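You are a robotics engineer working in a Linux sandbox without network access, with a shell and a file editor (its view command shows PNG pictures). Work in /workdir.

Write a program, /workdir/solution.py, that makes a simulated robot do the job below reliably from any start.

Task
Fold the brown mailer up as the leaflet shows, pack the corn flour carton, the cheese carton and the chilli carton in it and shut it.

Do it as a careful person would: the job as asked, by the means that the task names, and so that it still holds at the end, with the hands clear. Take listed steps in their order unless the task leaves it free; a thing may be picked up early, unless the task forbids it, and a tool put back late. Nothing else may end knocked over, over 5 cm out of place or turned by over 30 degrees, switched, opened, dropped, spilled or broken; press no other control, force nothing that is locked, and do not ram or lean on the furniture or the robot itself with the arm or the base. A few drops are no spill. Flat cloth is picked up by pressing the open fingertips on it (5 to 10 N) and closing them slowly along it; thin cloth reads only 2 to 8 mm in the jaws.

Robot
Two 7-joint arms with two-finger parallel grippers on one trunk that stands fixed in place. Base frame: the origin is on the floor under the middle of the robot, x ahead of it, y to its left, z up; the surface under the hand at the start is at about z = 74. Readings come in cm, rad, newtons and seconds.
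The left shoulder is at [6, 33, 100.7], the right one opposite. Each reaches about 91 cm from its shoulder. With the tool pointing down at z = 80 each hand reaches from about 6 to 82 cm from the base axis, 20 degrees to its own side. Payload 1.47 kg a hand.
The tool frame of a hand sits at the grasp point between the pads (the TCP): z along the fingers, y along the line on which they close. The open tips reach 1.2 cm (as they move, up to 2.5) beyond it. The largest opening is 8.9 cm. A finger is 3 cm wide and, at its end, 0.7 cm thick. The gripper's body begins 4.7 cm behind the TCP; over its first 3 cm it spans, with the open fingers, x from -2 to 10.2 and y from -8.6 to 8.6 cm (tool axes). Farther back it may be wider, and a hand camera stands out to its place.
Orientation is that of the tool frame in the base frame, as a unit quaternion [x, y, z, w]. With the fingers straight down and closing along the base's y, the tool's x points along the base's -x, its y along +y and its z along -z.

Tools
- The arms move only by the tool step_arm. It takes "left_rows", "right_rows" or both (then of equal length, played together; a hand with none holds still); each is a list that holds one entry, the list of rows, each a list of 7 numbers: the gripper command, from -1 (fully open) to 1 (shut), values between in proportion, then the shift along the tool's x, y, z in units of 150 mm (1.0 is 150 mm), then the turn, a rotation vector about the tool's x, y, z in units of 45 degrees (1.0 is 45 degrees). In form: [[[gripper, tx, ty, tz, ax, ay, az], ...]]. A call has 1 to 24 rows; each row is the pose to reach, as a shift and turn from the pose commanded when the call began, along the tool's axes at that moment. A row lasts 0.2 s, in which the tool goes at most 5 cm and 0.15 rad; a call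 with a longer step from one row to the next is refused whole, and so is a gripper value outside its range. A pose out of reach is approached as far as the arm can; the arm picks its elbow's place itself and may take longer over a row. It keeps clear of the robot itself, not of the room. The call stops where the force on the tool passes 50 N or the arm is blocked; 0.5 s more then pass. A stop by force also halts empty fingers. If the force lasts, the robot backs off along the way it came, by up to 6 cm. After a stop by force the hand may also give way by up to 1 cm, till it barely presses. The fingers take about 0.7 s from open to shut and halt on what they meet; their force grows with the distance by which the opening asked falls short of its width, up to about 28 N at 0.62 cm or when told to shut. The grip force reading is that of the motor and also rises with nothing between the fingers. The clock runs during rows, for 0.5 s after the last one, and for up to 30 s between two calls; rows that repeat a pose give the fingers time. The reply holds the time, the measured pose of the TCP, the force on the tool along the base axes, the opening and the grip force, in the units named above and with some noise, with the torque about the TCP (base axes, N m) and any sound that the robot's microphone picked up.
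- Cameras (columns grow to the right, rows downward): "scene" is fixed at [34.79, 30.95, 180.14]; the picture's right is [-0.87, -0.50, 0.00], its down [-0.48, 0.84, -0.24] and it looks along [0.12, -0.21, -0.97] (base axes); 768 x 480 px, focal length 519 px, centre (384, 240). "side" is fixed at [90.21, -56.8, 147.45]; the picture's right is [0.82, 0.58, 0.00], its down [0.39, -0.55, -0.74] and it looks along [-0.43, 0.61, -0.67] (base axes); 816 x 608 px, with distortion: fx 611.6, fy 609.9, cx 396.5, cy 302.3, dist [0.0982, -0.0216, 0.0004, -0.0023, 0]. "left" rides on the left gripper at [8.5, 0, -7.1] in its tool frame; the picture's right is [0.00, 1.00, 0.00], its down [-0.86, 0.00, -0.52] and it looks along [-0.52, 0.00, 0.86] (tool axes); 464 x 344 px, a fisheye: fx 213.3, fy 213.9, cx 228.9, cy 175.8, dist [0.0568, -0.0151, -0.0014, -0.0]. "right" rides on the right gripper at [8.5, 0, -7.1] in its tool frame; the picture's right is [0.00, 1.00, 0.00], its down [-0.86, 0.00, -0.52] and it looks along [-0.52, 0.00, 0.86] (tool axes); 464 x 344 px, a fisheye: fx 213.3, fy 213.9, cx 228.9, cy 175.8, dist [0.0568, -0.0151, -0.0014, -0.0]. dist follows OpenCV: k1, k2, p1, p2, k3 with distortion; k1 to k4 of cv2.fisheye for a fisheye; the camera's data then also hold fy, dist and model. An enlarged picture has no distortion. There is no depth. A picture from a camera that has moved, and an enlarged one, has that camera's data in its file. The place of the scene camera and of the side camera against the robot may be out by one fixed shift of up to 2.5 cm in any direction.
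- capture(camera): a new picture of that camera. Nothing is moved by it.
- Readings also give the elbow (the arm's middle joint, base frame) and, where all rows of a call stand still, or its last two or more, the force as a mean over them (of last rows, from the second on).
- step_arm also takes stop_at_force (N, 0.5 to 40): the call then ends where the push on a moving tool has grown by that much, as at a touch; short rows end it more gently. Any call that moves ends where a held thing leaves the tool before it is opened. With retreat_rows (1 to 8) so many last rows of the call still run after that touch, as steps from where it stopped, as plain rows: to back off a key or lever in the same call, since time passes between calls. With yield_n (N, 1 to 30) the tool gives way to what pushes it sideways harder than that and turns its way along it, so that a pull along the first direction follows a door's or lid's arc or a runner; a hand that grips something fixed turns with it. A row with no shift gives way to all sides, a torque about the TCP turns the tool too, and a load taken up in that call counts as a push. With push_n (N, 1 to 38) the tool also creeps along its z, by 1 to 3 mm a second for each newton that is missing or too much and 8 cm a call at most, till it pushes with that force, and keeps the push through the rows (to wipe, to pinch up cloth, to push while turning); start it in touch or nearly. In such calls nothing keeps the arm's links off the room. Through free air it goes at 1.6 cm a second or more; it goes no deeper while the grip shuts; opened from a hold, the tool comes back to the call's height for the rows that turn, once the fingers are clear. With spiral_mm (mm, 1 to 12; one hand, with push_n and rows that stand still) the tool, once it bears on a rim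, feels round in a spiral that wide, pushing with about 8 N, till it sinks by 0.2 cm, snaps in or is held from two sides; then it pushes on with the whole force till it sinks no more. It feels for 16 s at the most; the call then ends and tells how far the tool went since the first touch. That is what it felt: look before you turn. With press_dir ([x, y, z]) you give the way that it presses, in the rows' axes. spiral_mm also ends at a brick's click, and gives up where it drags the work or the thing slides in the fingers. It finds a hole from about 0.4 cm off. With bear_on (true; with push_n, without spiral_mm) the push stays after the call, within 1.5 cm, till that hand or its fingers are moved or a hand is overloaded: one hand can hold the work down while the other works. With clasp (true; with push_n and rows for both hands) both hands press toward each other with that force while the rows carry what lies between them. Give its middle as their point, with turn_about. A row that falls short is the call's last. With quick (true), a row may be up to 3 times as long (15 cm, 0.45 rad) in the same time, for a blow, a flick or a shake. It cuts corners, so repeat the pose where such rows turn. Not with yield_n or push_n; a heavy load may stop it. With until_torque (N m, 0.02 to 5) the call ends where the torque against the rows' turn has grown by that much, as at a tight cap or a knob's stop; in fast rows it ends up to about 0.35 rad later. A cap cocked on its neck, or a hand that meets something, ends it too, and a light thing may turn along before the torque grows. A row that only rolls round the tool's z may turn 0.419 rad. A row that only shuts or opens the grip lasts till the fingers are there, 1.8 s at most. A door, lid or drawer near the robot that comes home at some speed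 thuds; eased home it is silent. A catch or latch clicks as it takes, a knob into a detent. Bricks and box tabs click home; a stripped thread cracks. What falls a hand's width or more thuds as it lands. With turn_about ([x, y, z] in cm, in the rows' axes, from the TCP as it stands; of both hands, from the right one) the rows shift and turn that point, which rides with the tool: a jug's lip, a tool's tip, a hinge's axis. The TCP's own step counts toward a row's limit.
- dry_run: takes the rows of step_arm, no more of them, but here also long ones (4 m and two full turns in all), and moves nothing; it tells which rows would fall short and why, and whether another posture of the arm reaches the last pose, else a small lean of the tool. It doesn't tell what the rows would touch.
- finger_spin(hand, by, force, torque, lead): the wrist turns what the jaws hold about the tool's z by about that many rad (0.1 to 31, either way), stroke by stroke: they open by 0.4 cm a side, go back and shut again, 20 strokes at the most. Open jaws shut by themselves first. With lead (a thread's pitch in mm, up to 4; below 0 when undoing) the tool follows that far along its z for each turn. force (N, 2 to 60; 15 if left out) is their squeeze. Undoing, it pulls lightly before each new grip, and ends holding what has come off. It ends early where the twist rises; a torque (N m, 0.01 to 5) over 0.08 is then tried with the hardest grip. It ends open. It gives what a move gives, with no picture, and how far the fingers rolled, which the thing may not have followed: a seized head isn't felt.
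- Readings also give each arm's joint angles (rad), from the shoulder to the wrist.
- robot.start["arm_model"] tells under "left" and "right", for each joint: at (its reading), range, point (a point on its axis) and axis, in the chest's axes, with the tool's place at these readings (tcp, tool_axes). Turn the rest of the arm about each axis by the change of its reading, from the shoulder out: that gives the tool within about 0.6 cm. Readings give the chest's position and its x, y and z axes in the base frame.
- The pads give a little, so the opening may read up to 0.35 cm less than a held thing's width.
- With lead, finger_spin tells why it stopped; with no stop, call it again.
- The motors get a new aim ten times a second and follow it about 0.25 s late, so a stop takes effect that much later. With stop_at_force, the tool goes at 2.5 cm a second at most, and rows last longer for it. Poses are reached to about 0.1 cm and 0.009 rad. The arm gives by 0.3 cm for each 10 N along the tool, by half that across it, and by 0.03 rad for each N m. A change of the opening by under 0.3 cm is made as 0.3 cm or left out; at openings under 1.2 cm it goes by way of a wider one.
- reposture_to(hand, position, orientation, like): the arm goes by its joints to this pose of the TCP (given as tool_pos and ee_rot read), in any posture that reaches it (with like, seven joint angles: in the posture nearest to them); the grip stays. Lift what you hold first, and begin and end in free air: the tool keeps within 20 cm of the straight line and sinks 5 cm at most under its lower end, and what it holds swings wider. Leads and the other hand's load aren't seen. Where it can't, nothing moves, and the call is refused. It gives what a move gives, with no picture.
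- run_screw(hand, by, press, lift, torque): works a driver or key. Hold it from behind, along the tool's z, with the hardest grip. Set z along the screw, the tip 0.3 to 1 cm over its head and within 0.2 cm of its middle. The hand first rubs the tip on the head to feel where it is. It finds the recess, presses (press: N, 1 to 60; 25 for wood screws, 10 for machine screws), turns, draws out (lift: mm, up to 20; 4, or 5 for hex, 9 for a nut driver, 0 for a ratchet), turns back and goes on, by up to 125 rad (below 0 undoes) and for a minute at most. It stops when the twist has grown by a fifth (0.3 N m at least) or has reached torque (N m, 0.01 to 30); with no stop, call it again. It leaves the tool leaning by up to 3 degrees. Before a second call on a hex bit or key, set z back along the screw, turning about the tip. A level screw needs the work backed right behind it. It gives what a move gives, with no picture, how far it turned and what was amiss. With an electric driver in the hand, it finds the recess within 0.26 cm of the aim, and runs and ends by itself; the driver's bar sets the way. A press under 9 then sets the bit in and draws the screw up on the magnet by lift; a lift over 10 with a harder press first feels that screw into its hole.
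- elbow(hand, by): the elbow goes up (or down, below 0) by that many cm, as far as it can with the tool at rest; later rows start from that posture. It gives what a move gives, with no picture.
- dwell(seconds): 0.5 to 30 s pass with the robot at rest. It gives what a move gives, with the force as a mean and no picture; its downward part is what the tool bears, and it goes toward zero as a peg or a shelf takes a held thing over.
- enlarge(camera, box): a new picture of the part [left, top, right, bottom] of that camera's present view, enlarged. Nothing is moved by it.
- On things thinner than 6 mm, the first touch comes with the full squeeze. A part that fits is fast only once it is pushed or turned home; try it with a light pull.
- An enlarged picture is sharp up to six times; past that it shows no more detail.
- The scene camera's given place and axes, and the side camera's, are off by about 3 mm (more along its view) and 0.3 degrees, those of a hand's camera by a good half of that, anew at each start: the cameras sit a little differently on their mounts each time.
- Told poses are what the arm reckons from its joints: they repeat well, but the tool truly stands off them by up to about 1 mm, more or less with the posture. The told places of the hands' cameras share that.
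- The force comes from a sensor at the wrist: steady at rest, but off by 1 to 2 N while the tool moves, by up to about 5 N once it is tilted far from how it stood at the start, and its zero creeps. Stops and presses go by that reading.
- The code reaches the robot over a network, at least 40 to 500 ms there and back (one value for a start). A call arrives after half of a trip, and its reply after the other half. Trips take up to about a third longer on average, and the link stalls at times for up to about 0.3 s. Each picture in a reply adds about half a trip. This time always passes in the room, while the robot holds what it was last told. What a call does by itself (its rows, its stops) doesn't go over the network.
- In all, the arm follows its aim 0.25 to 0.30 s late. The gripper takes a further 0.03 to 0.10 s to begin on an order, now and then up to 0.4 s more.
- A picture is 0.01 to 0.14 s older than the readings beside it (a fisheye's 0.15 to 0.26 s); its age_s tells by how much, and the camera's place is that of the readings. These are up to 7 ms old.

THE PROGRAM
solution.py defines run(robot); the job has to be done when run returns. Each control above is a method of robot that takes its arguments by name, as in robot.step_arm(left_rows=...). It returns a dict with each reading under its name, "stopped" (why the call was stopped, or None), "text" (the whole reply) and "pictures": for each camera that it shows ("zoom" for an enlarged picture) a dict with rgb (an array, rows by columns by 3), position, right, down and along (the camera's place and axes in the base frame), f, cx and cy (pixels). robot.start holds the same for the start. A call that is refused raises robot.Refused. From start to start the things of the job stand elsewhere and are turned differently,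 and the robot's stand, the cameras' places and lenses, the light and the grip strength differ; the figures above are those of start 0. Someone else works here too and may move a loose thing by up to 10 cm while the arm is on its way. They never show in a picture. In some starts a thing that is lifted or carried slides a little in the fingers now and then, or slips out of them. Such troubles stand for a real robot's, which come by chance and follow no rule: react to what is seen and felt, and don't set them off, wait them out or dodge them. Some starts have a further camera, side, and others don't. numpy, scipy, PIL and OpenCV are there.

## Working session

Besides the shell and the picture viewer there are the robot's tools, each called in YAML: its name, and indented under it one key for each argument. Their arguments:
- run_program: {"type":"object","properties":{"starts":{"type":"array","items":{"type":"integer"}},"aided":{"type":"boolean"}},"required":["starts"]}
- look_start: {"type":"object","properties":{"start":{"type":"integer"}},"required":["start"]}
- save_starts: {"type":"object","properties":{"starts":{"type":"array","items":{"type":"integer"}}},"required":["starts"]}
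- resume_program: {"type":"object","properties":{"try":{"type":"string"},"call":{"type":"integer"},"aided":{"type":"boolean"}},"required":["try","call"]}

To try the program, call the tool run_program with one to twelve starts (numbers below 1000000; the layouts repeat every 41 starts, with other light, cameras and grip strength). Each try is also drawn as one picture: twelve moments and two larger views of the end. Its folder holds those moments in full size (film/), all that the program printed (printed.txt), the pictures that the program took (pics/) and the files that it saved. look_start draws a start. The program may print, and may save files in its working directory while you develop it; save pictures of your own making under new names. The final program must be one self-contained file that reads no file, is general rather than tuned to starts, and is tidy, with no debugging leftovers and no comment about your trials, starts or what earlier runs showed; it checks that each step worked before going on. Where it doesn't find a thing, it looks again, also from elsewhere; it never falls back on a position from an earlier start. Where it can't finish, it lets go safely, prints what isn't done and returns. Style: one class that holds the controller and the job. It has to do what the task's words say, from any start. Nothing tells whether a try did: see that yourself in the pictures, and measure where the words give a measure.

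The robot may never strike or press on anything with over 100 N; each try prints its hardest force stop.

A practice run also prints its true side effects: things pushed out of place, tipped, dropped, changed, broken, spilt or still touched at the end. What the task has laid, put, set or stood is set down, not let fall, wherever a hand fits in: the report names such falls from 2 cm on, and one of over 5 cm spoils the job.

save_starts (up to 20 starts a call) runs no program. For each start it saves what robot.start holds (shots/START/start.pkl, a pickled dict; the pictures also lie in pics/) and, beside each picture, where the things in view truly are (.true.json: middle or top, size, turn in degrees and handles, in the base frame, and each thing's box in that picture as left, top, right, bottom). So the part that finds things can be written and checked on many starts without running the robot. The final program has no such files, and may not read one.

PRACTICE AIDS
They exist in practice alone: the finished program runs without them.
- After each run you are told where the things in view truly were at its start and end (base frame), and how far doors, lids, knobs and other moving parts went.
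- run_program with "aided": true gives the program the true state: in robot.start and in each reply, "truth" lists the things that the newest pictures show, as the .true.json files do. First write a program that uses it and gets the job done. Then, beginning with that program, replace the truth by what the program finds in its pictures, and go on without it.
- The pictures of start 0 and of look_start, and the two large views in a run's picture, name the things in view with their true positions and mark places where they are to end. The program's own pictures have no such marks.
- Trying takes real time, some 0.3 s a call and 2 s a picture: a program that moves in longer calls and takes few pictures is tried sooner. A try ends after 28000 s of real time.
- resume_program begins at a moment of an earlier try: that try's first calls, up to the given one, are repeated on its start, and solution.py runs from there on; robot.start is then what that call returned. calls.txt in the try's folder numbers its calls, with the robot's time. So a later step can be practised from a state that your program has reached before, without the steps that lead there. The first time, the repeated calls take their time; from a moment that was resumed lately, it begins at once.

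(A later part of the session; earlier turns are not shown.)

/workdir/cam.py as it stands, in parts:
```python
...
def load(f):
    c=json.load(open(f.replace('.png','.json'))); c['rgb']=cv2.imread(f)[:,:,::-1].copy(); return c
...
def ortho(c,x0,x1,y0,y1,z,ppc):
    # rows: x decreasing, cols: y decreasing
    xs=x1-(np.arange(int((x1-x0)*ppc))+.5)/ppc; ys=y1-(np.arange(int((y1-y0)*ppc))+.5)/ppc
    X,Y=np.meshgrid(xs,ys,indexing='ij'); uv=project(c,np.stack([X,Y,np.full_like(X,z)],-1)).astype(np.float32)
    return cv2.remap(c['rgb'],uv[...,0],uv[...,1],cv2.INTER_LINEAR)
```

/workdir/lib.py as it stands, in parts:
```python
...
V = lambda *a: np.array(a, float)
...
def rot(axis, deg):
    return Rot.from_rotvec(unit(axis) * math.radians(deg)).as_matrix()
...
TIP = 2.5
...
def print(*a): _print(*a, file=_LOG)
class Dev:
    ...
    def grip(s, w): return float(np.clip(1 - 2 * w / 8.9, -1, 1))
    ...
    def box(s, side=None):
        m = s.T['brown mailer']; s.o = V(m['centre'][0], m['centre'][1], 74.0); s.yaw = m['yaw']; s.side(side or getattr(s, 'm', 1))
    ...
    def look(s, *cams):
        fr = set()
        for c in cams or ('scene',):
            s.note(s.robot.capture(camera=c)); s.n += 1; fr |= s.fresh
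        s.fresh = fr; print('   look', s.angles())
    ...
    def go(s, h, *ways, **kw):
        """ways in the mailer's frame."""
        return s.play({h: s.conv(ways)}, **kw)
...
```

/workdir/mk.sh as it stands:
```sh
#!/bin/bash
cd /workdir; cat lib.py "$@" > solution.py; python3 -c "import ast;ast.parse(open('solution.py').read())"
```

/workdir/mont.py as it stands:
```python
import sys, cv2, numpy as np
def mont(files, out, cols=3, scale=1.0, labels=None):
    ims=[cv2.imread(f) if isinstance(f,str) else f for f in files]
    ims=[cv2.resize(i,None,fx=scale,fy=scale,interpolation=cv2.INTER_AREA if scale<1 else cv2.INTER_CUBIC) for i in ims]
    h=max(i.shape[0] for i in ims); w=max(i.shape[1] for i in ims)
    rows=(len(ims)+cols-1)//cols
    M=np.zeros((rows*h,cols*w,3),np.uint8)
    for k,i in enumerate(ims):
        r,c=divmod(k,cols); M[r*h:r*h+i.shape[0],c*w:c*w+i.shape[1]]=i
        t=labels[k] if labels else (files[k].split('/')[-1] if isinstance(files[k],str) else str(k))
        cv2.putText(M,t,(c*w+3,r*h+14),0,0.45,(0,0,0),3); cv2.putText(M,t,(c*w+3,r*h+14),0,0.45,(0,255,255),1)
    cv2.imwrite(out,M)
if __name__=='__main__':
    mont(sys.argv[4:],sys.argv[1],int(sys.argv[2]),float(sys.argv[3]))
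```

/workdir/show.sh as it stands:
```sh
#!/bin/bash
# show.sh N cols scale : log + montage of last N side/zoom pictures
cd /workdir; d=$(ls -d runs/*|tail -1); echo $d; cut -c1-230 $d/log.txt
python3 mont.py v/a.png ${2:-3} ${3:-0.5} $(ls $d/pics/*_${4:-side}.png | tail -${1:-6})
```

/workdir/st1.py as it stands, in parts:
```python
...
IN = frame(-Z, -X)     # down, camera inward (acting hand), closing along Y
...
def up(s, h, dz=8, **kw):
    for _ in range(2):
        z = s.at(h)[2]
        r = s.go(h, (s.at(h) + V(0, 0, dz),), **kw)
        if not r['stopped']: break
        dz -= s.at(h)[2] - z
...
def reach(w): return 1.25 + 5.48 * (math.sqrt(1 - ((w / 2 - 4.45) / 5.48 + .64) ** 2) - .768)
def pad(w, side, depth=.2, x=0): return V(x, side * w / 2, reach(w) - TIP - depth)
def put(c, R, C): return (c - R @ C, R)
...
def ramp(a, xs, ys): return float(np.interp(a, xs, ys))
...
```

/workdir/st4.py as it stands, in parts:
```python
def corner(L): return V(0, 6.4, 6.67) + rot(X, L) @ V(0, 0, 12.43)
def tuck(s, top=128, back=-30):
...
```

```bash
cd /workdir && sed -n 306,316p runs/043_start6/calls.txt
cat >> st4.py <<'EOF'
def vee(s, L, psi, c, tilt=0, slack=0, wide=False, x=0):
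    l, th = math.radians(L - tilt), math.radians(L - tilt + psi - 90)
    h = c * math.sin(th) - .15 * math.cos(th)
    front = -c * math.cos(th) - .15 * math.sin(th); rear = max(h, 0) * math.tan(l) + .15 / math.cos(l) + slack
    if wide: front = rear - wide
    w = rear - front; Q = rot(X, tilt)
    return corner(L) + Q @ V(x, (front + rear) / 2, -h - TIP + reach(w)), Q @ IN, s.grip(w)
def shut(s):
    A = s.A
    p, R, g = vee(s, 0, 62, 4.7, slack=1.5)
    s.go(A, (V(20, -3, 28),), (p + 4 * Z, R, g), (p,))
    s.go(A, vee(s, 3, 78, 4.7, slack=.8), vee(s, 6, 92, 4.7, slack=.3), speed=5, hold=1, tag='psi'); s.look('side')
    Ls = (6, 30, 45, 73)
    key = lambda L, **k: vee(s, L, ramp(L, Ls, (92, 122, 125, 125)), ramp(L, Ls, (4.7, 4, 3.4, 3.1)), max(0, L - 43), **k)
    for part in ((10, 14, 18, 22, 26, 30), (35, 40, 45), (50, 55, 60), (65, 69, 73)):
        s.go(A, *[key(L) for L in part], speed=6, hold=2, tag='L'); s.look('side')
    s.go(A, key(73, wide=6), key(73, wide=7.5), speed=4, hold=2, tag='open'); s.look('side')
    def push(L, tilt, r, w=7.5):
        return put(V(0, 6.4, 6.67) + rot(X, L) @ V(0, .15, r), rot(X, tilt) @ IN, pad(w, 1, 0)) + (s.grip(w),)
    s.go(A, push(76, 20, 8.2), push(82, 8, 8.6), push(88, 3, 9), speed=5, hold=2, tag='down'); s.look('side')
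    s.go(A, (None,), hold=8, push_n=10, tag='press'); s.look('side')
    up(s, A, 10, speed=5); s.look('side', 'scene')
EOF
cat > e4.py <<'EOF'
def run(robot):
    s = Dev(robot); s.look('scene', 'side'); s.box(1)
    shut(s)
EOF
./mk.sh st1.py st2.py st3.py st4.py e4.py
```

```text
306 455.6 s step_arm
307 455.6 s capture
308 457.1 s step_arm
309 458.5 s step_arm
310 460.7 s step_arm
311 460.8 s capture
312 460.9 s capture
313 466.3 s step_arm
314 469.4 s step_arm
315 469.4 s capture
316 470.9 s step_arm
```

resume_program:
  try: "043_start6"
  call: 312
  aided: true

```text
start 6: the program ran to its end; ended at 483 s after 22 calls; force stops 0; side effects: none; picture: runs/044_start6/film.png
truly, at the start (base frame, cm): brown mailer middle [51.4, 10.6, 74.1], turned -93.0 degrees; corn flour carton middle [52.4, 47.3, 75.0], turned 92.0 degrees; brown mailer inside top [51.8, 10.6, 74.3], turned -93.0 degrees; cheese carton middle [47.2, -25.0, 74.9], turned 36.0 degrees; chilli carton middle [69.6, -19.0, 74.9], turned -163.0 degrees; brown mailer right inner wall middle [50.3, -10.6, 74.1], turned to 0.0 degrees (shut 90.0, open 0.0); brown mailer right wall top middle [50.5, -7.1, 74.1], turned to 0.0 degrees (shut 90.0, open 0.0); brown mailer left front ear middle [42.6, 24.4, 74.1], turned to -0.0 degrees (shut 90.0, open 0.0); brown mailer right outer wall middle [50.7, -3.5, 74.1], turned to 0.0 degrees (shut 90.0, open 0.0); brown mailer right back ear middle [60.2, -3.3, 74.1], turned to 0.0 degrees (shut 90.0, open 0.0); brown mailer left outer wall middle [52.2, 24.7, 74.1], turned to 0.0 degrees (shut 90.0, open 0.0); brown mailer left wall top middle [52.4, 28.2, 74.1], turned to 0.0 degrees (shut 90.0, open 0.0); brown mailer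 left inner wall middle [52.6, 31.8, 74.1], turned to 0.0 degrees (shut 90.0, open 0.0); brown mailer front wall middle [41.8, 11.1, 74.1], turned to 0.0 degrees (shut 90.0, open 0.0); brown mailer right front ear middle [41.2, -2.3, 74.1], turned to -0.0 degrees (shut 90.0, open 0.0); brown mailer right lid wing middle [70.0, -2.6, 74.1], turned to 0.0 degrees (shut 90.0, open 0.0)
truly, at the end (base frame, cm): brown mailer middle [46.7, 4.0, 74.1], turned -88.0 degrees; corn flour carton middle [52.4, 47.3, 75.0], turned 92.0 degrees; brown mailer inside top [47.1, 4.0, 74.3], turned -88.0 degrees; cheese carton middle [47.9, -45.0, 74.9], turned 38.0 degrees; chilli carton middle [77.6, -24.1, 74.9], turned -162.0 degrees; brown mailer lid middle [46.7, 4.0, 80.4], turned to 90.9 degrees (shut 90.0, open 0.0); brown mailer front wall middle [40.3, 3.7, 77.4], turned to 89.2 degrees (shut 90.0, open 0.0); brown mailer tuck flap middle [40.6, 3.7, 77.3], turned to 88.7 degrees (shut 90.0, open 0.0); brown mailer left wall top middle [46.3, 14.5, 80.6], turned to 92.1 degrees (shut 90.0, open 0.0); brown mailer right wall top middle [47.1, -6.5, 80.6], turned to 92.9 degrees (shut 90.0, open 0.0); brown mailer left lid wing middle [46.3, 13.7, 78.0], turned to 89.1 degrees (shut 90.0, open 0.0); brown mailer right lid wing middle [47.1, -5.8, 78.0], turned to 89.1 degrees (shut 90.0, open 0.0); brown mailer left inner wall middle [46.3, 14.1, 77.4], turned to 87.3 degrees (shut 90.0, open 0.0); brown mailer right inner wall middle [47.1, -6.2, 77.4], turned to 86.4 degrees (shut 90.0, open 0.0); brown mailer back wall middle [53.0, 4.2, 77.4], turned to 91.2 degrees (shut 90.0, open 0.0); brown mailer left outer wall middle [46.3, 14.8, 77.4], turned to 89.6 degrees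 (shut 90.0, open 0.0)
truly, parts that move: brown mailer right inner wall turns from 90 (shut) to 0 (open) degrees: 0 at the start, 0 to 86.4 on the way, 86.4 at the end; brown mailer right wall top turns from 90 (shut) to 0 (open) degrees: 0 at the start, 0 to 93 on the way, 92.9 at the end; brown mailer left front ear turns from 90 (shut) to 0 (open) degrees: -0 at the start, -0 to -0 on the way, -0 at the end; brown mailer right outer wall turns from 90 (shut) to 0 (open) degrees: 0 at the start, 0 to 89.6 on the way, 89.6 at the end; brown mailer right back ear turns from 90 (shut) to 0 (open) degrees: 0 at the start, 0 to 0 on the way, 0 at the end; brown mailer left outer wall turns from 90 (shut) to 0 (open) degrees: 0 at the start, 0 to 89.6 on the way, 89.6 at the end; brown mailer left wall top turns from 90 (shut) to 0 (open) degrees: 0 at the start, 0 to 92.1 on the way, 92.1 at the end; brown mailer left inner wall turns from 90 (shut) to 0 (open) degrees: 0 at the start, 0 to 87.3 on the way, 87.3 at the end
```

```bash
cd /workdir && ./show.sh 8 4 0.5
```

```text
runs/044_start6
   look M[47.7, 4.1, 74.1] y-88.0 t0 LBE=90 LIW=87 LLW=89 LOW=90 LWT=92 L=-2 RIW=86 RLW=87 ROW=90 RWT=93 TF=65
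#4 psi t=465.5 l:[-24.02  -5.97  17.9 ] F[-0.9  0.  -0.4] w4.05 r:[-0.08  2.95 18.34] F[-0.3  0.1  0.9] w5.17   
   look M[47.7, 4.1, 74.1] y-88.0 t0 BW=91 FW=90 LBE=90 LIW=87 LLW=89 LWT=92 L=5 RIW=86 RLW=87 RWT=93 TF=91
#6 L t=468.0 l:[-24.02  -5.97  17.9 ] F[-0.9  0.1 -0.6] w4.05 r:[-0.13  0.34 14.31] F[-0.8  0.9  1.2] w4.25 stopped in row 8 (right hand): the held thing left the tool; the commanded   
   look M[47.6, 4.1, 74.1] y-88.0 t0 BW=91 FW=90 LIW=87 LLW=89 LOW=90 LWT=92 L=25 RIW=86 RLW=87 RWT=93 TF=119
#8 L t=469.7 l:[-24.01  -5.98  17.91] F[-1.   0.2 -0.5] w4.05 r:[-0.14 -1.17 12.37] F[ 0.3 -0.8  6.1] w4.31   
   look M[47.6, 4.1, 74.1] y-88.0 t0 BW=91 FW=90 LIW=87 LLW=89 LOW=90 LWT=92 L=41 RIW=86 RLW=88 RWT=93 TF=120
#10 L t=471.4 l:[-24.02  -5.98  17.9 ] F[-1.   0.1 -0.5] w4.05 r:[-0.09 -2.35 10.2 ] F[-0.8 -0.2  2.5] w4.11   
   look M[47.8, 4.1, 74.1] y-88.0 t0 BW=91 FW=90 LIW=87 LLW=89 LOW=90 LWT=92 L=57 RIW=86 RLW=88 RWT=93 TF=122
#12 L t=473.1 l:[-24.02  -5.98  17.9 ] F[-1.1  0.1 -0.4] w4.05 r:[ 0.02 -3.01  8.14] F[-0.1  1.2  1.7] w4.0   
   look M[47.9, 4.0, 74.1] y-88.0 t0 BW=91 FW=90 LIW=87 LLW=89 LOW=90 LWT=92 L=71 RIW=86 RLW=89 RWT=93 TF=121
#14 open t=475.0 l:[-24.02  -5.97  17.9 ] F[-1.   0.  -0.5] w4.05 r:[-0.03 -4.23  6.7 ] F[-0.6  1.1  2.7] w7.57   
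   look M[47.6, 4.0, 74.1] y-88.0 t0 BW=91 FW=89 LIW=87 LLW=89 LOW=90 LWT=92 L=70 RIW=86 RLW=89 RWT=93 TF=102
#16 down t=477.2 l:[-24.02  -5.97  17.9 ] F[-1.1  0.  -0.4] w4.05 r:[-0.03 -6.37  6.16] F[-0.3  0.9  2. ] w7.52   
   look M[46.7, 4.0, 74.1] y-88.0 t0 BW=91 FW=89 LIW=87 LLW=89 LOW=90 LWT=92 L=86 RIW=86 RLW=89 RWT=93 TF=93
#18 press t=479.7 l:[-24.02  -5.98  17.91] F[-1.   0.  -0.5] w4.05 r:[-0.05 -5.94  5.25] F[0.7 2.6 8.3] w7.68   
   look M[46.7, 4.0, 74.1] y-88.0 t0 BW=91 FW=89 LIW=87 LLW=89 LOW=90 LWT=92 L=91 RIW=86 RLW=89 RWT=93 TF=89
   look M[46.7, 4.0, 74.1] y-88.0 t0 BW=91 FW=89 LIW=87 LLW=89 LOW=90 LWT=92 L=91 RIW=86 RLW=89 RWT=93 TF=89
```

View /workdir/v/a.png

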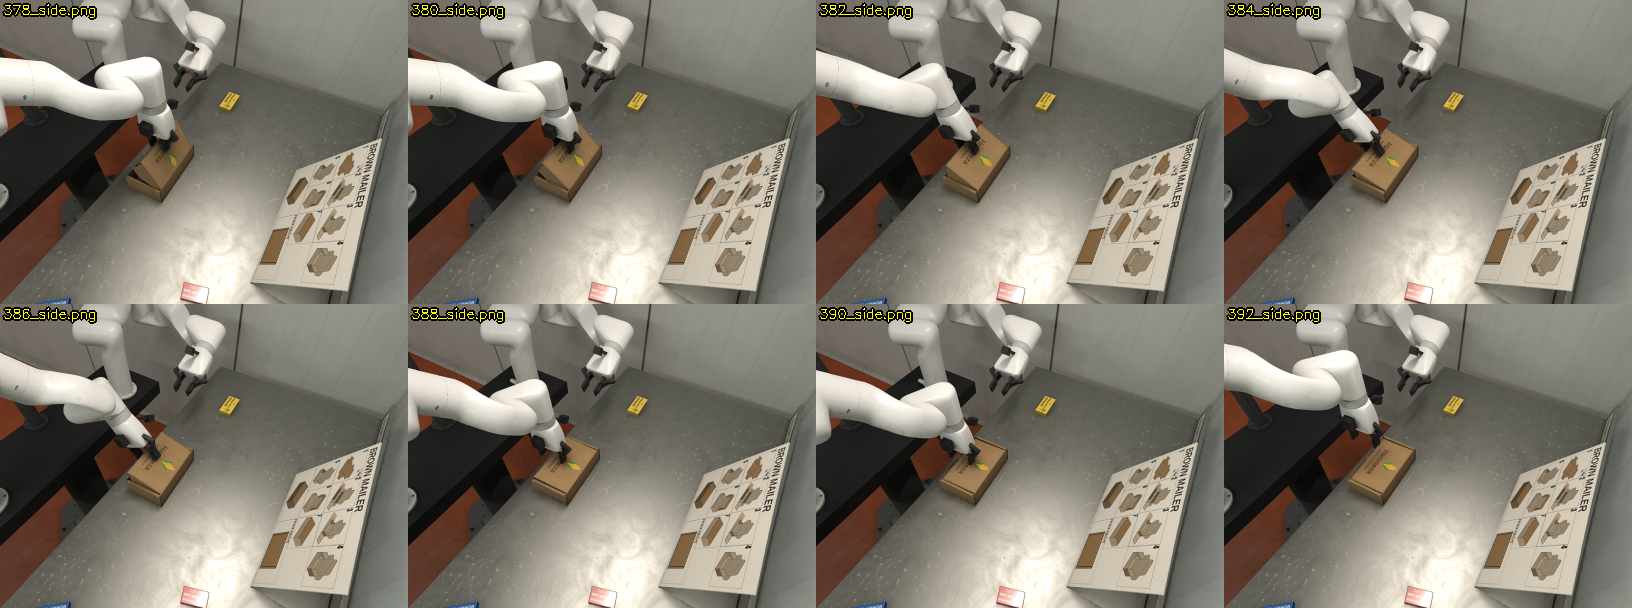

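```bash
cd /workdir
cat cam.py mont.py; ls shots/0 shots/0/pics; python3 - <<'EOF'
import json,glob,pickle,numpy as np
for n in range(20):
    st=pickle.load(open(f'shots/{n}/start.pkl','rb'))
    T={}
    for f in glob.glob(f'shots/{n}/pics/*.true.json'):
        for t in json.load(open(f))['things']: T[t['name']]=t
    g=lambda k:(f"({T[k]['centre'][0]:.0f},{T[k]['centre'][1]:.0f},{T[k]['yaw']:.0f})" if k in T else '-')
    c=st['pictures']['scene']
    print(n,g('brown mailer'),g('corn flour carton'),g('cheese carton'),g('chilli carton'),'cam',np.round(c['position']).astype(int),round(c['f']),c['rgb'].shape[:2],c.get('model'),'side' in st['pictures'], np.round(st['chest position'],1), T['brown mailer']['centre'][2], [k for k in T if 'mailer' not in k and 'carton' not in k])
print(st.keys()); print(st['arm_model']['right'])
EOF
python3 mont.py v/a.png 5 0.45 $(for i in $(seq 0 19); do ls shots/$i/pics/*scene.png; done)
```

```text
import numpy as np, cv2, json
def load(f):
    c=json.load(open(f.replace('.png','.json'))); c['rgb']=cv2.imread(f)[:,:,::-1].copy(); return c
def project(c,P):
    P=np.asarray(P,float); d=P-np.asarray(c['position'])
    x=d@np.asarray(c['right']); y=d@np.asarray(c['down']); z=d@np.asarray(c['along'])
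    k=c.get('dist'); fy=c.get('fy',c['f'])
    if c.get('model')=='fisheye':
        r=np.hypot(x,y)+1e-9; t=np.arctan2(r,z); t2=t*t
        s=t*(1+t2*(k[0]+t2*(k[1]+t2*(k[2]+t2*k[3]))))/r; u=x*s; v=y*s
    else:
        u=x/z; v=y/z
        if k is not None:
            r2=u*u+v*v; s=1+r2*(k[0]+r2*(k[1]+r2*k[4]))
            u,v=u*s+2*k[2]*u*v+k[3]*(r2+2*u*u), v*s+k[2]*(r2+2*v*v)+2*k[3]*u*v
    return np.stack([c['f']*u+c['cx'],fy*v+c['cy']],-1)
def ortho(c,x0,x1,y0,y1,z,ppc):
    # rows: x decreasing, cols: y decreasing
    xs=x1-(np.arange(int((x1-x0)*ppc))+.5)/ppc; ys=y1-(np.arange(int((y1-y0)*ppc))+.5)/ppc
    X,Y=np.meshgrid(xs,ys,indexing='ij'); uv=project(c,np.stack([X,Y,np.full_like(X,z)],-1)).astype(np.float32)
    return cv2.remap(c['rgb'],uv[...,0],uv[...,1],cv2.INTER_LINEAR)
import sys, cv2, numpy as np
def mont(files, out, cols=3, scale=1.0, labels=None):
    ims=[cv2.imread(f) if isinstance(f,str) else f for f in files]
    ims=[cv2.resize(i,None,fx=scale,fy=scale,interpolation=cv2.INTER_AREA if scale<1 else cv2.INTER_CUBIC) for i in ims]
    h=max(i.shape[0] for i in ims); w=max(i.shape[1] for i in ims)
    rows=(len(ims)+cols-1)//cols
    M=np.zeros((rows*h,cols*w,3),np.uint8)
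    for k,i in enumerate(ims):
        r,c=divmod(k,cols); M[r*h:r*h+i.shape[0],c*w:c*w+i.shape[1]]=i
        t=labels[k] if labels else (files[k].split('/')[-1] if isinstance(files[k],str) else str(k))
        cv2.putText(M,t,(c*w+3,r*h+14),0,0.45,(0,0,0),3); cv2.putText(M,t,(c*w+3,r*h+14),0,0.45,(0,255,255),1)
    cv2.imwrite(out,M)
if __name__=='__main__':
    mont(sys.argv[4:],sys.argv[1],int(sys.argv[2]),float(sys.argv[3]))
shots/0:
pics
start.pkl

shots/0/pics:
000_left.json
000_left.png
000_left.true.json
000_right.json
000_right.png
000_right.true.json
000_scene.json
000_scene.png
000_scene.true.json
000_side.json
000_side.png
000_side.true.json
0 (52,4,-52) (37,36,119) (60,-28,85) (48,-28,-75) cam [ 35  31 180] 519 (480, 768) None True [  0.   -0.  100.7] 74.1 []
1 (37,4,-63) (51,34,-164) (41,-24,165) (30,-32,166) cam [  7  -5 214] 659 (480, 768) None True [ -0.   -0.  100.7] 74.1 []
2 (52,4,-150) (45,40,86) (40,-34,27) (36,-21,55) cam [ 34  -3 181] 567 (480, 768) None True [ -0.   -0.  100.7] 74.1 []
3 (42,-6,-107) (60,26,57) (48,-34,-83) (62,-45,7) cam [ 38 -32 175] 432 (480, 768) None True [  0.    0.  100.7] 74.1 []
4 (50,6,-76) (53,39,-48) (47,-38,112) (64,-36,-41) cam [ 46 -25 178] 410 (480, 768) None True [  0.   -0.  100.7] 74.1 []
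5 (50,-0,-91) (55,45,151) (57,-39,90) (68,-30,-7) cam [ 17 -20 215] 659 (480, 768) None True [  0.    0.  100.7] 74.1 []
6 (51,11,-93) (52,47,92) (47,-25,36) (70,-19,-163) cam [ 44  -2 179] 532 (480, 768) None True [  0.    0.  100.7] 74.1 []
7 (37,10,-68) (44,39,-10) (35,-21,-58) (60,-31,-48) cam [ 31   2 179] 483 (480, 768) None True [ -0.   -0.  100.7] 74.1 []
8 (46,7,-52) (48,51,64) (50,-28,129) (65,-17,27) cam [  7  10 211] 659 (480, 768) None True [  0.    0.  100.7] 74.1 []
9 (46,-2,-70) (32,28,108) (37,-41,128) (60,-37,-162) cam [ 26 -24 181] 571 (480, 768) None True [ -0.    0.  100.7] 74.1 []
10 (44,2,-72) (36,43,-15) (50,-41,-131) (35,-41,-51) cam [ 33 -38 182] 432 (480, 768) None True [  0.   -0.  100.7] 74.1 []
11 (44,9,-77) (60,38,141) (49,-24,-29) (33,-24,76) cam [ 31 -13 180] 355 (480, 768) None True [  0.   -0.  100.7] 74.1 []
12 (48,-5,-103) (51,32,40) (46,-38,-8) (75,-26,178) cam [ 29 -25 210] 659 (480, 768) None True [  0.    0.  100.7] 74.1 []
13 (55,18,120) (53,46,-44) (49,-28,76) (62,-14,51) cam [ 23  16 212] 659 (480, 768) None True [ -0.    0.  100.7] 74.1 []
14 (57,11,-80) (50,42,20) (48,-22,-108) (74,-12,-25) cam [ 44  -3 179] 583 (480, 768) None True [ -0.   -0.  100.7] 74.1 []
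15 (52,12,169) (40,40,-75) (46,-26,-68) (57,-37,46) cam [ -1   1 209] 659 (480, 768) None True [ -0.    0.  100.7] 74.1 []
16 (43,6,-76) (42,40,149) (47,-33,70) (59,-27,-131) cam [ 24 -23 178] 545 (480, 768) None True [  0.   -0.  100.7] 74.1 []
17 (45,1,-114) (62,35,110) (47,-29,103) (63,-30,-167) cam [ 57   2 177] 456 (480, 768) None True [ -0.   -0.  100.7] 74.1 []
18 (57,-8,-103) (67,30,-110) (49,-45,32) (66,-32,-26) cam [ 49 -10 179] 443 (480, 768) None True [ -0.    0.  100.7] 74.1 []
19 (42,-1,-56) (46,30,-137) (36,-26,166) (50,-30,159) cam [ 16  -1 169] 529 (480, 768) None True [ -0.    0.  100.7] 74.1 []
dict_keys(['stopped', 'text', 'time_s', 'left_tool_pos', 'left_ee_rot', 'left_force', 'left_torque', 'left_width', 'left_gripper_force', 'left_joint angles', 'left_elbow', 'right_tool_pos', 'right_ee_rot', 'right_force', 'right_torque', 'right_width', 'right_gripper_force', 'right_joint angles', 'right_elbow', 'chest position', 'chest axes', 'pictures', 'arm_model'])
{'at': [1.49871, -0.66968, -1.04667, 2.14292, -0.57509, 1.40691, -2.47226], 'range': [[-3.05433, 3.05433], [-2.02458, 2.05949], [-3.05433, 3.05433], [-0.05236, 3.15905], [-3.05433, 3.05433], [-1.65806, 3.10669], [-3.05433, 3.05433]], 'point': [[6.0, -33.0, 0.0], [6.0, -33.0, 0.0], [4.69, -51.14, 22.97], [9.37, -49.41, 24.6], [39.33, -31.11, 25.43], [39.33, -31.11, 25.43], [45.29, -26.39, 15.73]], 'axis': [[0.0, 0.0, 1.0], [-0.9974, 0.0719, 0.0], [-0.0447, -0.6192, 0.784], [-0.4504, 0.713, 0.5374], [0.7739, 0.6119, -0.1631], [-0.6201, 0.7845, 0.001], [-0.0006, 0.0008, -1.0]], 'slides': [False, False, False, False, False, False, False], 'tcp': [45.28, -26.38, 0.75], 'tool_axes': [[-1.0, 0.0004, 0.0006], [0.0004, 1.0, 0.0008], [-0.0006, 0.0008, -1.0]]}
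```

View /workdir/v/a.png

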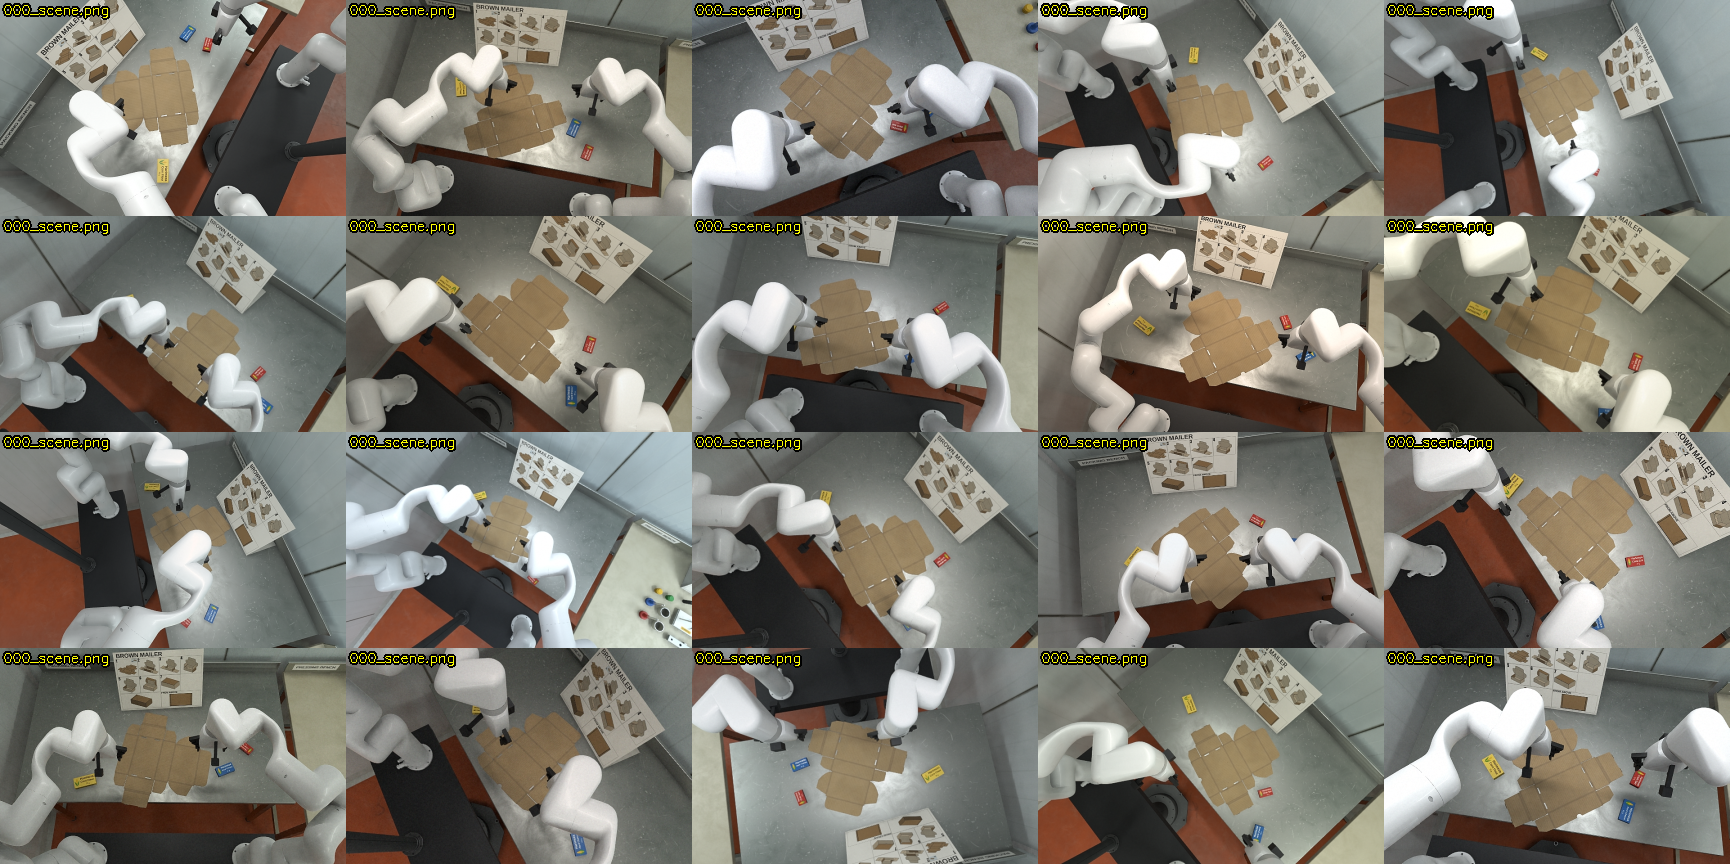

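```bash
cd /workdir && python3 - <<'EOF'
import cv2, numpy as np
from cam import *; from mont import mont
ims=[]
for n in range(20):
    c=load(f'shots/{n}/pics/000_scene.png'); o=ortho(c,10,115,-80,80,74,2.6)[:,:,::-1].copy()
    for x in range(20,115,10):
        r=int((115-x)*2.6); cv2.line(o,(0,r),(8,r),(0,255,255),1); cv2.line(o,(200,r),(216,r),(0,255,255),1)
        if x%20==0: cv2.putText(o,str(x),(9,r+3),0,.3,(0,255,255),1)
    for y in range(-60,61,20):
        cc=int((80-y)*2.6); cv2.line(o,(cc,265),(cc,273),(0,255,255),1)
    ims.append(o)
mont(ims,'v/a.png',4,1.0)
EOF
```

```text
(no output)
```

View /workdir/v/a.png

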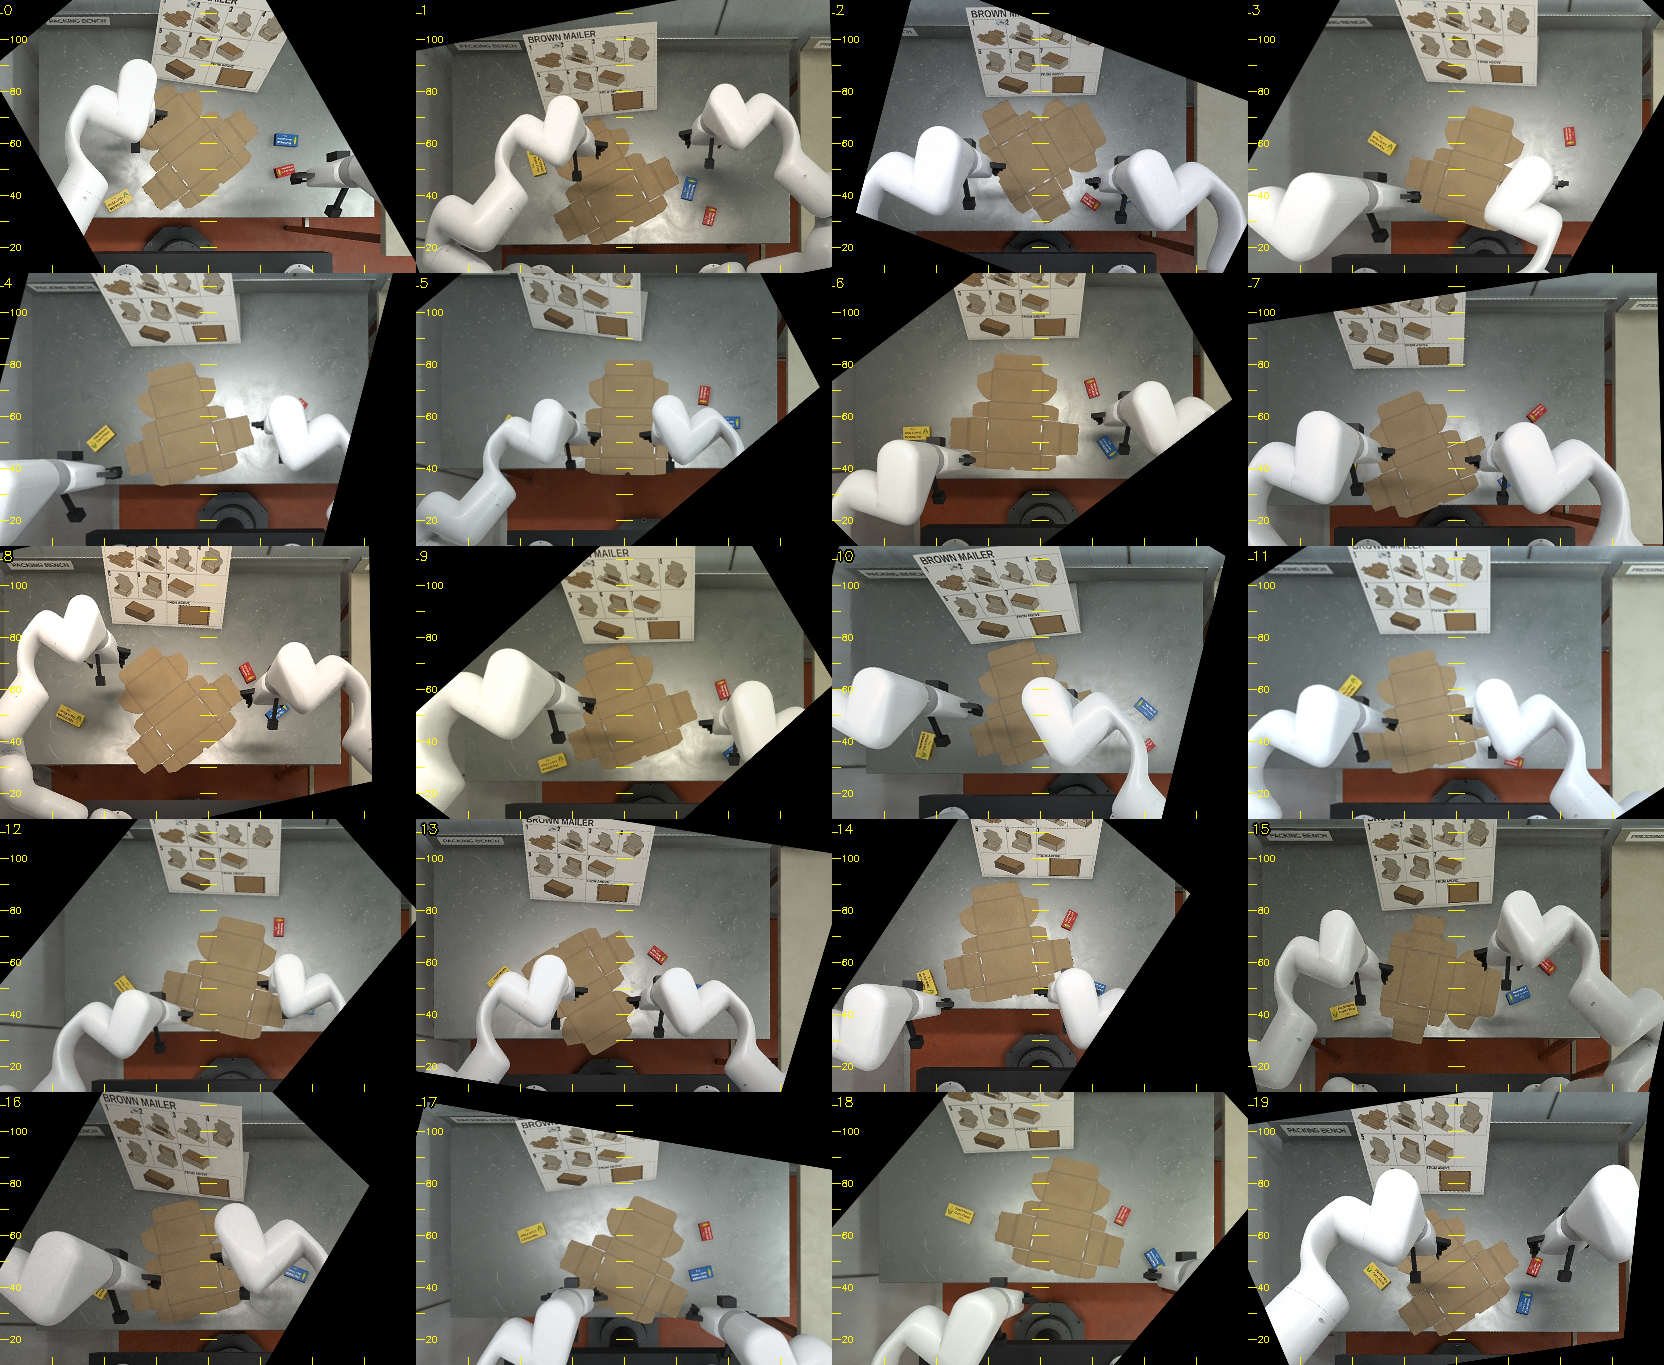

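```bash
cd /workdir
python3 - <<'EOF'
import json,glob,pickle,numpy as np
np.set_printoptions(precision=2,suppress=True,linewidth=220)
for n in range(20):
    st=pickle.load(open(f'shots/{n}/start.pkl','rb'))
    print(n,*[f"{np.round(st[h+'_tool_pos']).astype(int)} {np.array(st[h+'_joint angles'])} e{np.round(st[h+'_elbow']).astype(int)}" for h in ('left','right')], np.array(st['left_ee_rot']))
S=set()
for n in range(20):
    for f in glob.glob(f'shots/{n}/pics/*.true.json'):
        for t in json.load(open(f))['things']:
            if 'carton' in t['name'] or t['name']=='brown mailer': S.add((t['name'],tuple(t['size'])))
print(S); print(st['arm_model']['left']); print({k:v for k,v in st['pictures']['left'].items() if k!='rgb'})
EOF
python3 mont.py v/a.png 5 0.7 $(for i in $(seq 0 9); do ls shots/$i/pics/*{left,right}.png; done)
```

```text
0 [ 59  30 100] [ 2.08 -0.59 -1.71  1.68 -0.6   1.4  -2.68] e[ 19  45 125] [ 42 -20 102] [ 1.4  -0.54 -0.85  2.19 -0.41  1.35 -2.42] e[  8 -46 128] [-0.  1.  0.  0.]
1 [ 44  13 104] [ 1.03 -0.18 -0.5   1.98 -0.09  1.31 -2.58] e[  8  35 130] [ 49 -25 101] [ 1.8  -0.78 -1.22  2.01 -0.72  1.48 -2.37] e[ 15 -51 123] [0. 1. 0. 0.]
2 [ 44  15 106] [ 0.71 -0.2  -0.23  1.99 -0.05  1.35 -2.65] e[  6  35 130] [ 40 -22 103] [ 1.36 -0.65 -0.81  2.22 -0.46  1.43 -2.41] e[  7 -48 126] [-0.  1. -0.  0.]
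3 [ 39   4 105] [ 0.61 -0.14  0.11  1.96  0.02  1.32 -2.43] e[  6  32 130] [ 42 -32 102] [-1.02 -0.62  0.83  2.26  0.45  1.36  2.74] e[  2 -19 127] [ 0.  1. -0.  0.]
4 [ 42  19 108] [ 1.11 -0.39 -0.6   2.02 -0.22  1.45 -2.57] e[  5  41 129] [ 55 -29  97] [ 1.91 -0.61 -1.55  1.91 -0.63  1.31 -2.59] e[ 17 -47 125] [-0.  1.  0.  0.]
5 [ 45  12 100] [ 0.71 -0.12 -0.2   2.08 -0.02  1.18 -2.62] e[  8  33 130] [ 43 -17 107] [ 1.46 -0.45 -0.85  2.01 -0.34  1.45 -2.44] e[  9 -43 129] [-0.  1.  0.  0.]
6 [ 42  25 103] [ 0.58 -0.38 -0.31  2.2  -0.12  1.3  -2.81] e[  2  38 130] [ 54 -22  97] [-1.07  0.56  1.54  1.89 -0.59  1.29 -2.49] e[ 18 -44 125] [0. 1. 0. 0.]
7 [ 40  23 106] [ 0.63 -0.45 -0.28  2.17 -0.12  1.4  -2.75] e[  0  39 129] [ 38 -10 107] [ 0.84 -0.31 -0.19  2.05 -0.06  1.4  -2.47] e[  4 -37 130] [0. 1. 0. 0.]
8 [58 32 99] [ 2.   -0.93 -1.45  1.72 -0.92  1.58 -2.51] e[ 20  52 119] [ 43 -16 105] [ 1.49 -0.42 -0.88  2.03 -0.33  1.4  -2.43] e[  9 -42 129] [-0.  1.  0.  0.]
9 [ 46   8 105] [ 0.49 -0.04  0.07  1.86  0.    1.33 -2.58] e[  9  31 130] [ 40 -34 104] [ 1.07 -0.76 -0.8   2.24 -0.52  1.5  -2.67] e[  1 -50 124] [0. 1. 0. 0.]
10 [ 45  13 101] [ 0.87 -0.15 -0.36  2.06 -0.06  1.22 -2.61] e[  8  34 130] [ 41 -22 108] [ 1.38 -0.62 -0.78  2.07 -0.42  1.55 -2.42] e[  7 -48 127] [-0.  1.  0.  0.]
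11 [ 43  18 101] [ 0.68 -0.28 -0.26  2.2  -0.07  1.22 -2.69] e[  4  36 130] [ 44 -15 102] [ 1.45 -0.35 -0.89  2.11 -0.28  1.27 -2.46] e[  9 -40 129] [0. 1. 0. 0.]
12 [ 38   7 106] [ 0.7  -0.21 -0.02  2.   -0.    1.35 -2.46] e[  5  34 130] [ 48 -27  98] [ 1.43 -0.41 -1.16  2.15 -0.41  1.2  -2.68] e[  9 -44 128] [-0.  1.  0.  0.]
13 [ 41  22 108] [ 1.14 -0.5  -0.63  2.08 -0.29  1.49 -2.55] e[  4  44 128] [ 39  -6 106] [ 0.66 -0.19  0.03  1.98  0.01  1.35 -2.46] e[  6 -33 130] [0. 1. 0. 0.]
14 [ 42  28 105] [ 0.97 -0.52 -0.66  2.18 -0.31  1.4  -2.7 ] e[  3  44 128] [ 45  -9 101] [ 0.45 -0.05  0.1   1.96  0.01  1.23 -2.6 ] e[  9 -31 130] [-0.  1.  0.  0.]
15 [ 40  24 106] [ 0.63 -0.46 -0.28  2.19 -0.13  1.4  -2.75] e[  0  39 129] [ 44 -15 107] [ 1.5  -0.38 -0.88  1.97 -0.29  1.42 -2.44] e[  9 -41 129] [-0.  1.  0.  0.]
16 [ 37  12 108] [ 1.06 -0.36 -0.38  2.06 -0.13  1.42 -2.42] e[  5  39 130] [ 43 -17 105] [ 1.49 -0.43 -0.89  2.05 -0.34  1.38 -2.43] e[  9 -42 129] [0. 1. 0. 0.]
17 [ 44  14 101] [ 0.7  -0.17 -0.22  2.1  -0.04  1.2  -2.64] e[  7  34 130] [ 40 -23 105] [ 1.35 -0.65 -0.79  2.19 -0.45  1.46 -2.42] e[  6 -48 126] [0. 1. 0. 0.]
18 [ 39   5 108] [ 0.57 -0.16  0.13  1.89  0.02  1.41 -2.45] e[  6  32 131] [ 45 -37 108] [-1.19 -0.5   0.83  2.    0.36  1.5   2.69] e[  5 -21 128] [-0.  1.  0.  0.]
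19 [ 45  10 100] [ 0.48 -0.07  0.05  2.01  0.    1.2  -2.61] e[  9  31 130] [ 45 -26 101] [ 1.5  -0.67 -1.05  2.14 -0.57  1.41 -2.47] e[  9 -49 125] [0. 1. 0. 0.]
{('chilli carton', (7.0, 4.0, 1.8)), ('brown mailer', (21.6, 12.8, 0.3)), ('cheese carton', (8.5, 4.5, 1.8)), ('corn flour carton', (10.0, 5.0, 2.0))}
{'at': [0.47822, -0.06702, 0.05498, 2.00905, 0.00401, 1.19922, -2.60962], 'range': [[-3.05433, 3.05433], [-2.02458, 2.05949], [-3.05433, 3.05433], [-0.05236, 3.15905], [-3.05433, 3.05433], [-1.65806, 3.10669], [-3.05433, 3.05433]], 'point': [[6.0, 33.0, 0.0], [6.0, 33.0, 0.0], [4.26, 33.9, 29.23], [8.77, 31.24, 29.59], [38.69, 13.61, 24.38], [38.69, 13.61, 24.38], [45.24, 9.76, 14.68]], 'axis': [[0.0, 0.0, -1.0], [0.4602, 0.8878, 0.0], [0.0595, -0.0308, -0.9978], [0.5081, 0.8613, 0.0037], [-0.8033, 0.4723, 0.3628], [0.5069, 0.862, 0.0], [-0.0003, 0.0002, 1.0]], 'slides': [False, False, False, False, False, False, False], 'tcp': [45.25, 9.75, -0.3], 'tool_axes': [[-1.0, -0.0004, -0.0003], [-0.0004, 1.0, -0.0002], [0.0003, -0.0002, -1.0]]}
{'position': array([ 36.72,   9.8 , 107.56]), 'right': array([-0.,  1., -0.]), 'down': array([0.86, 0.  , 0.52]), 'along': array([ 0.52,  0.  , -0.86]), 'f': 213.3, 'cx': 228.9, 'cy': 175.8, 'fy': 213.9, 'dist': array([ 0.06, -0.02, -0.  , -0.  ]), 'model': 'fisheye', 'age_s': 0.21}
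```

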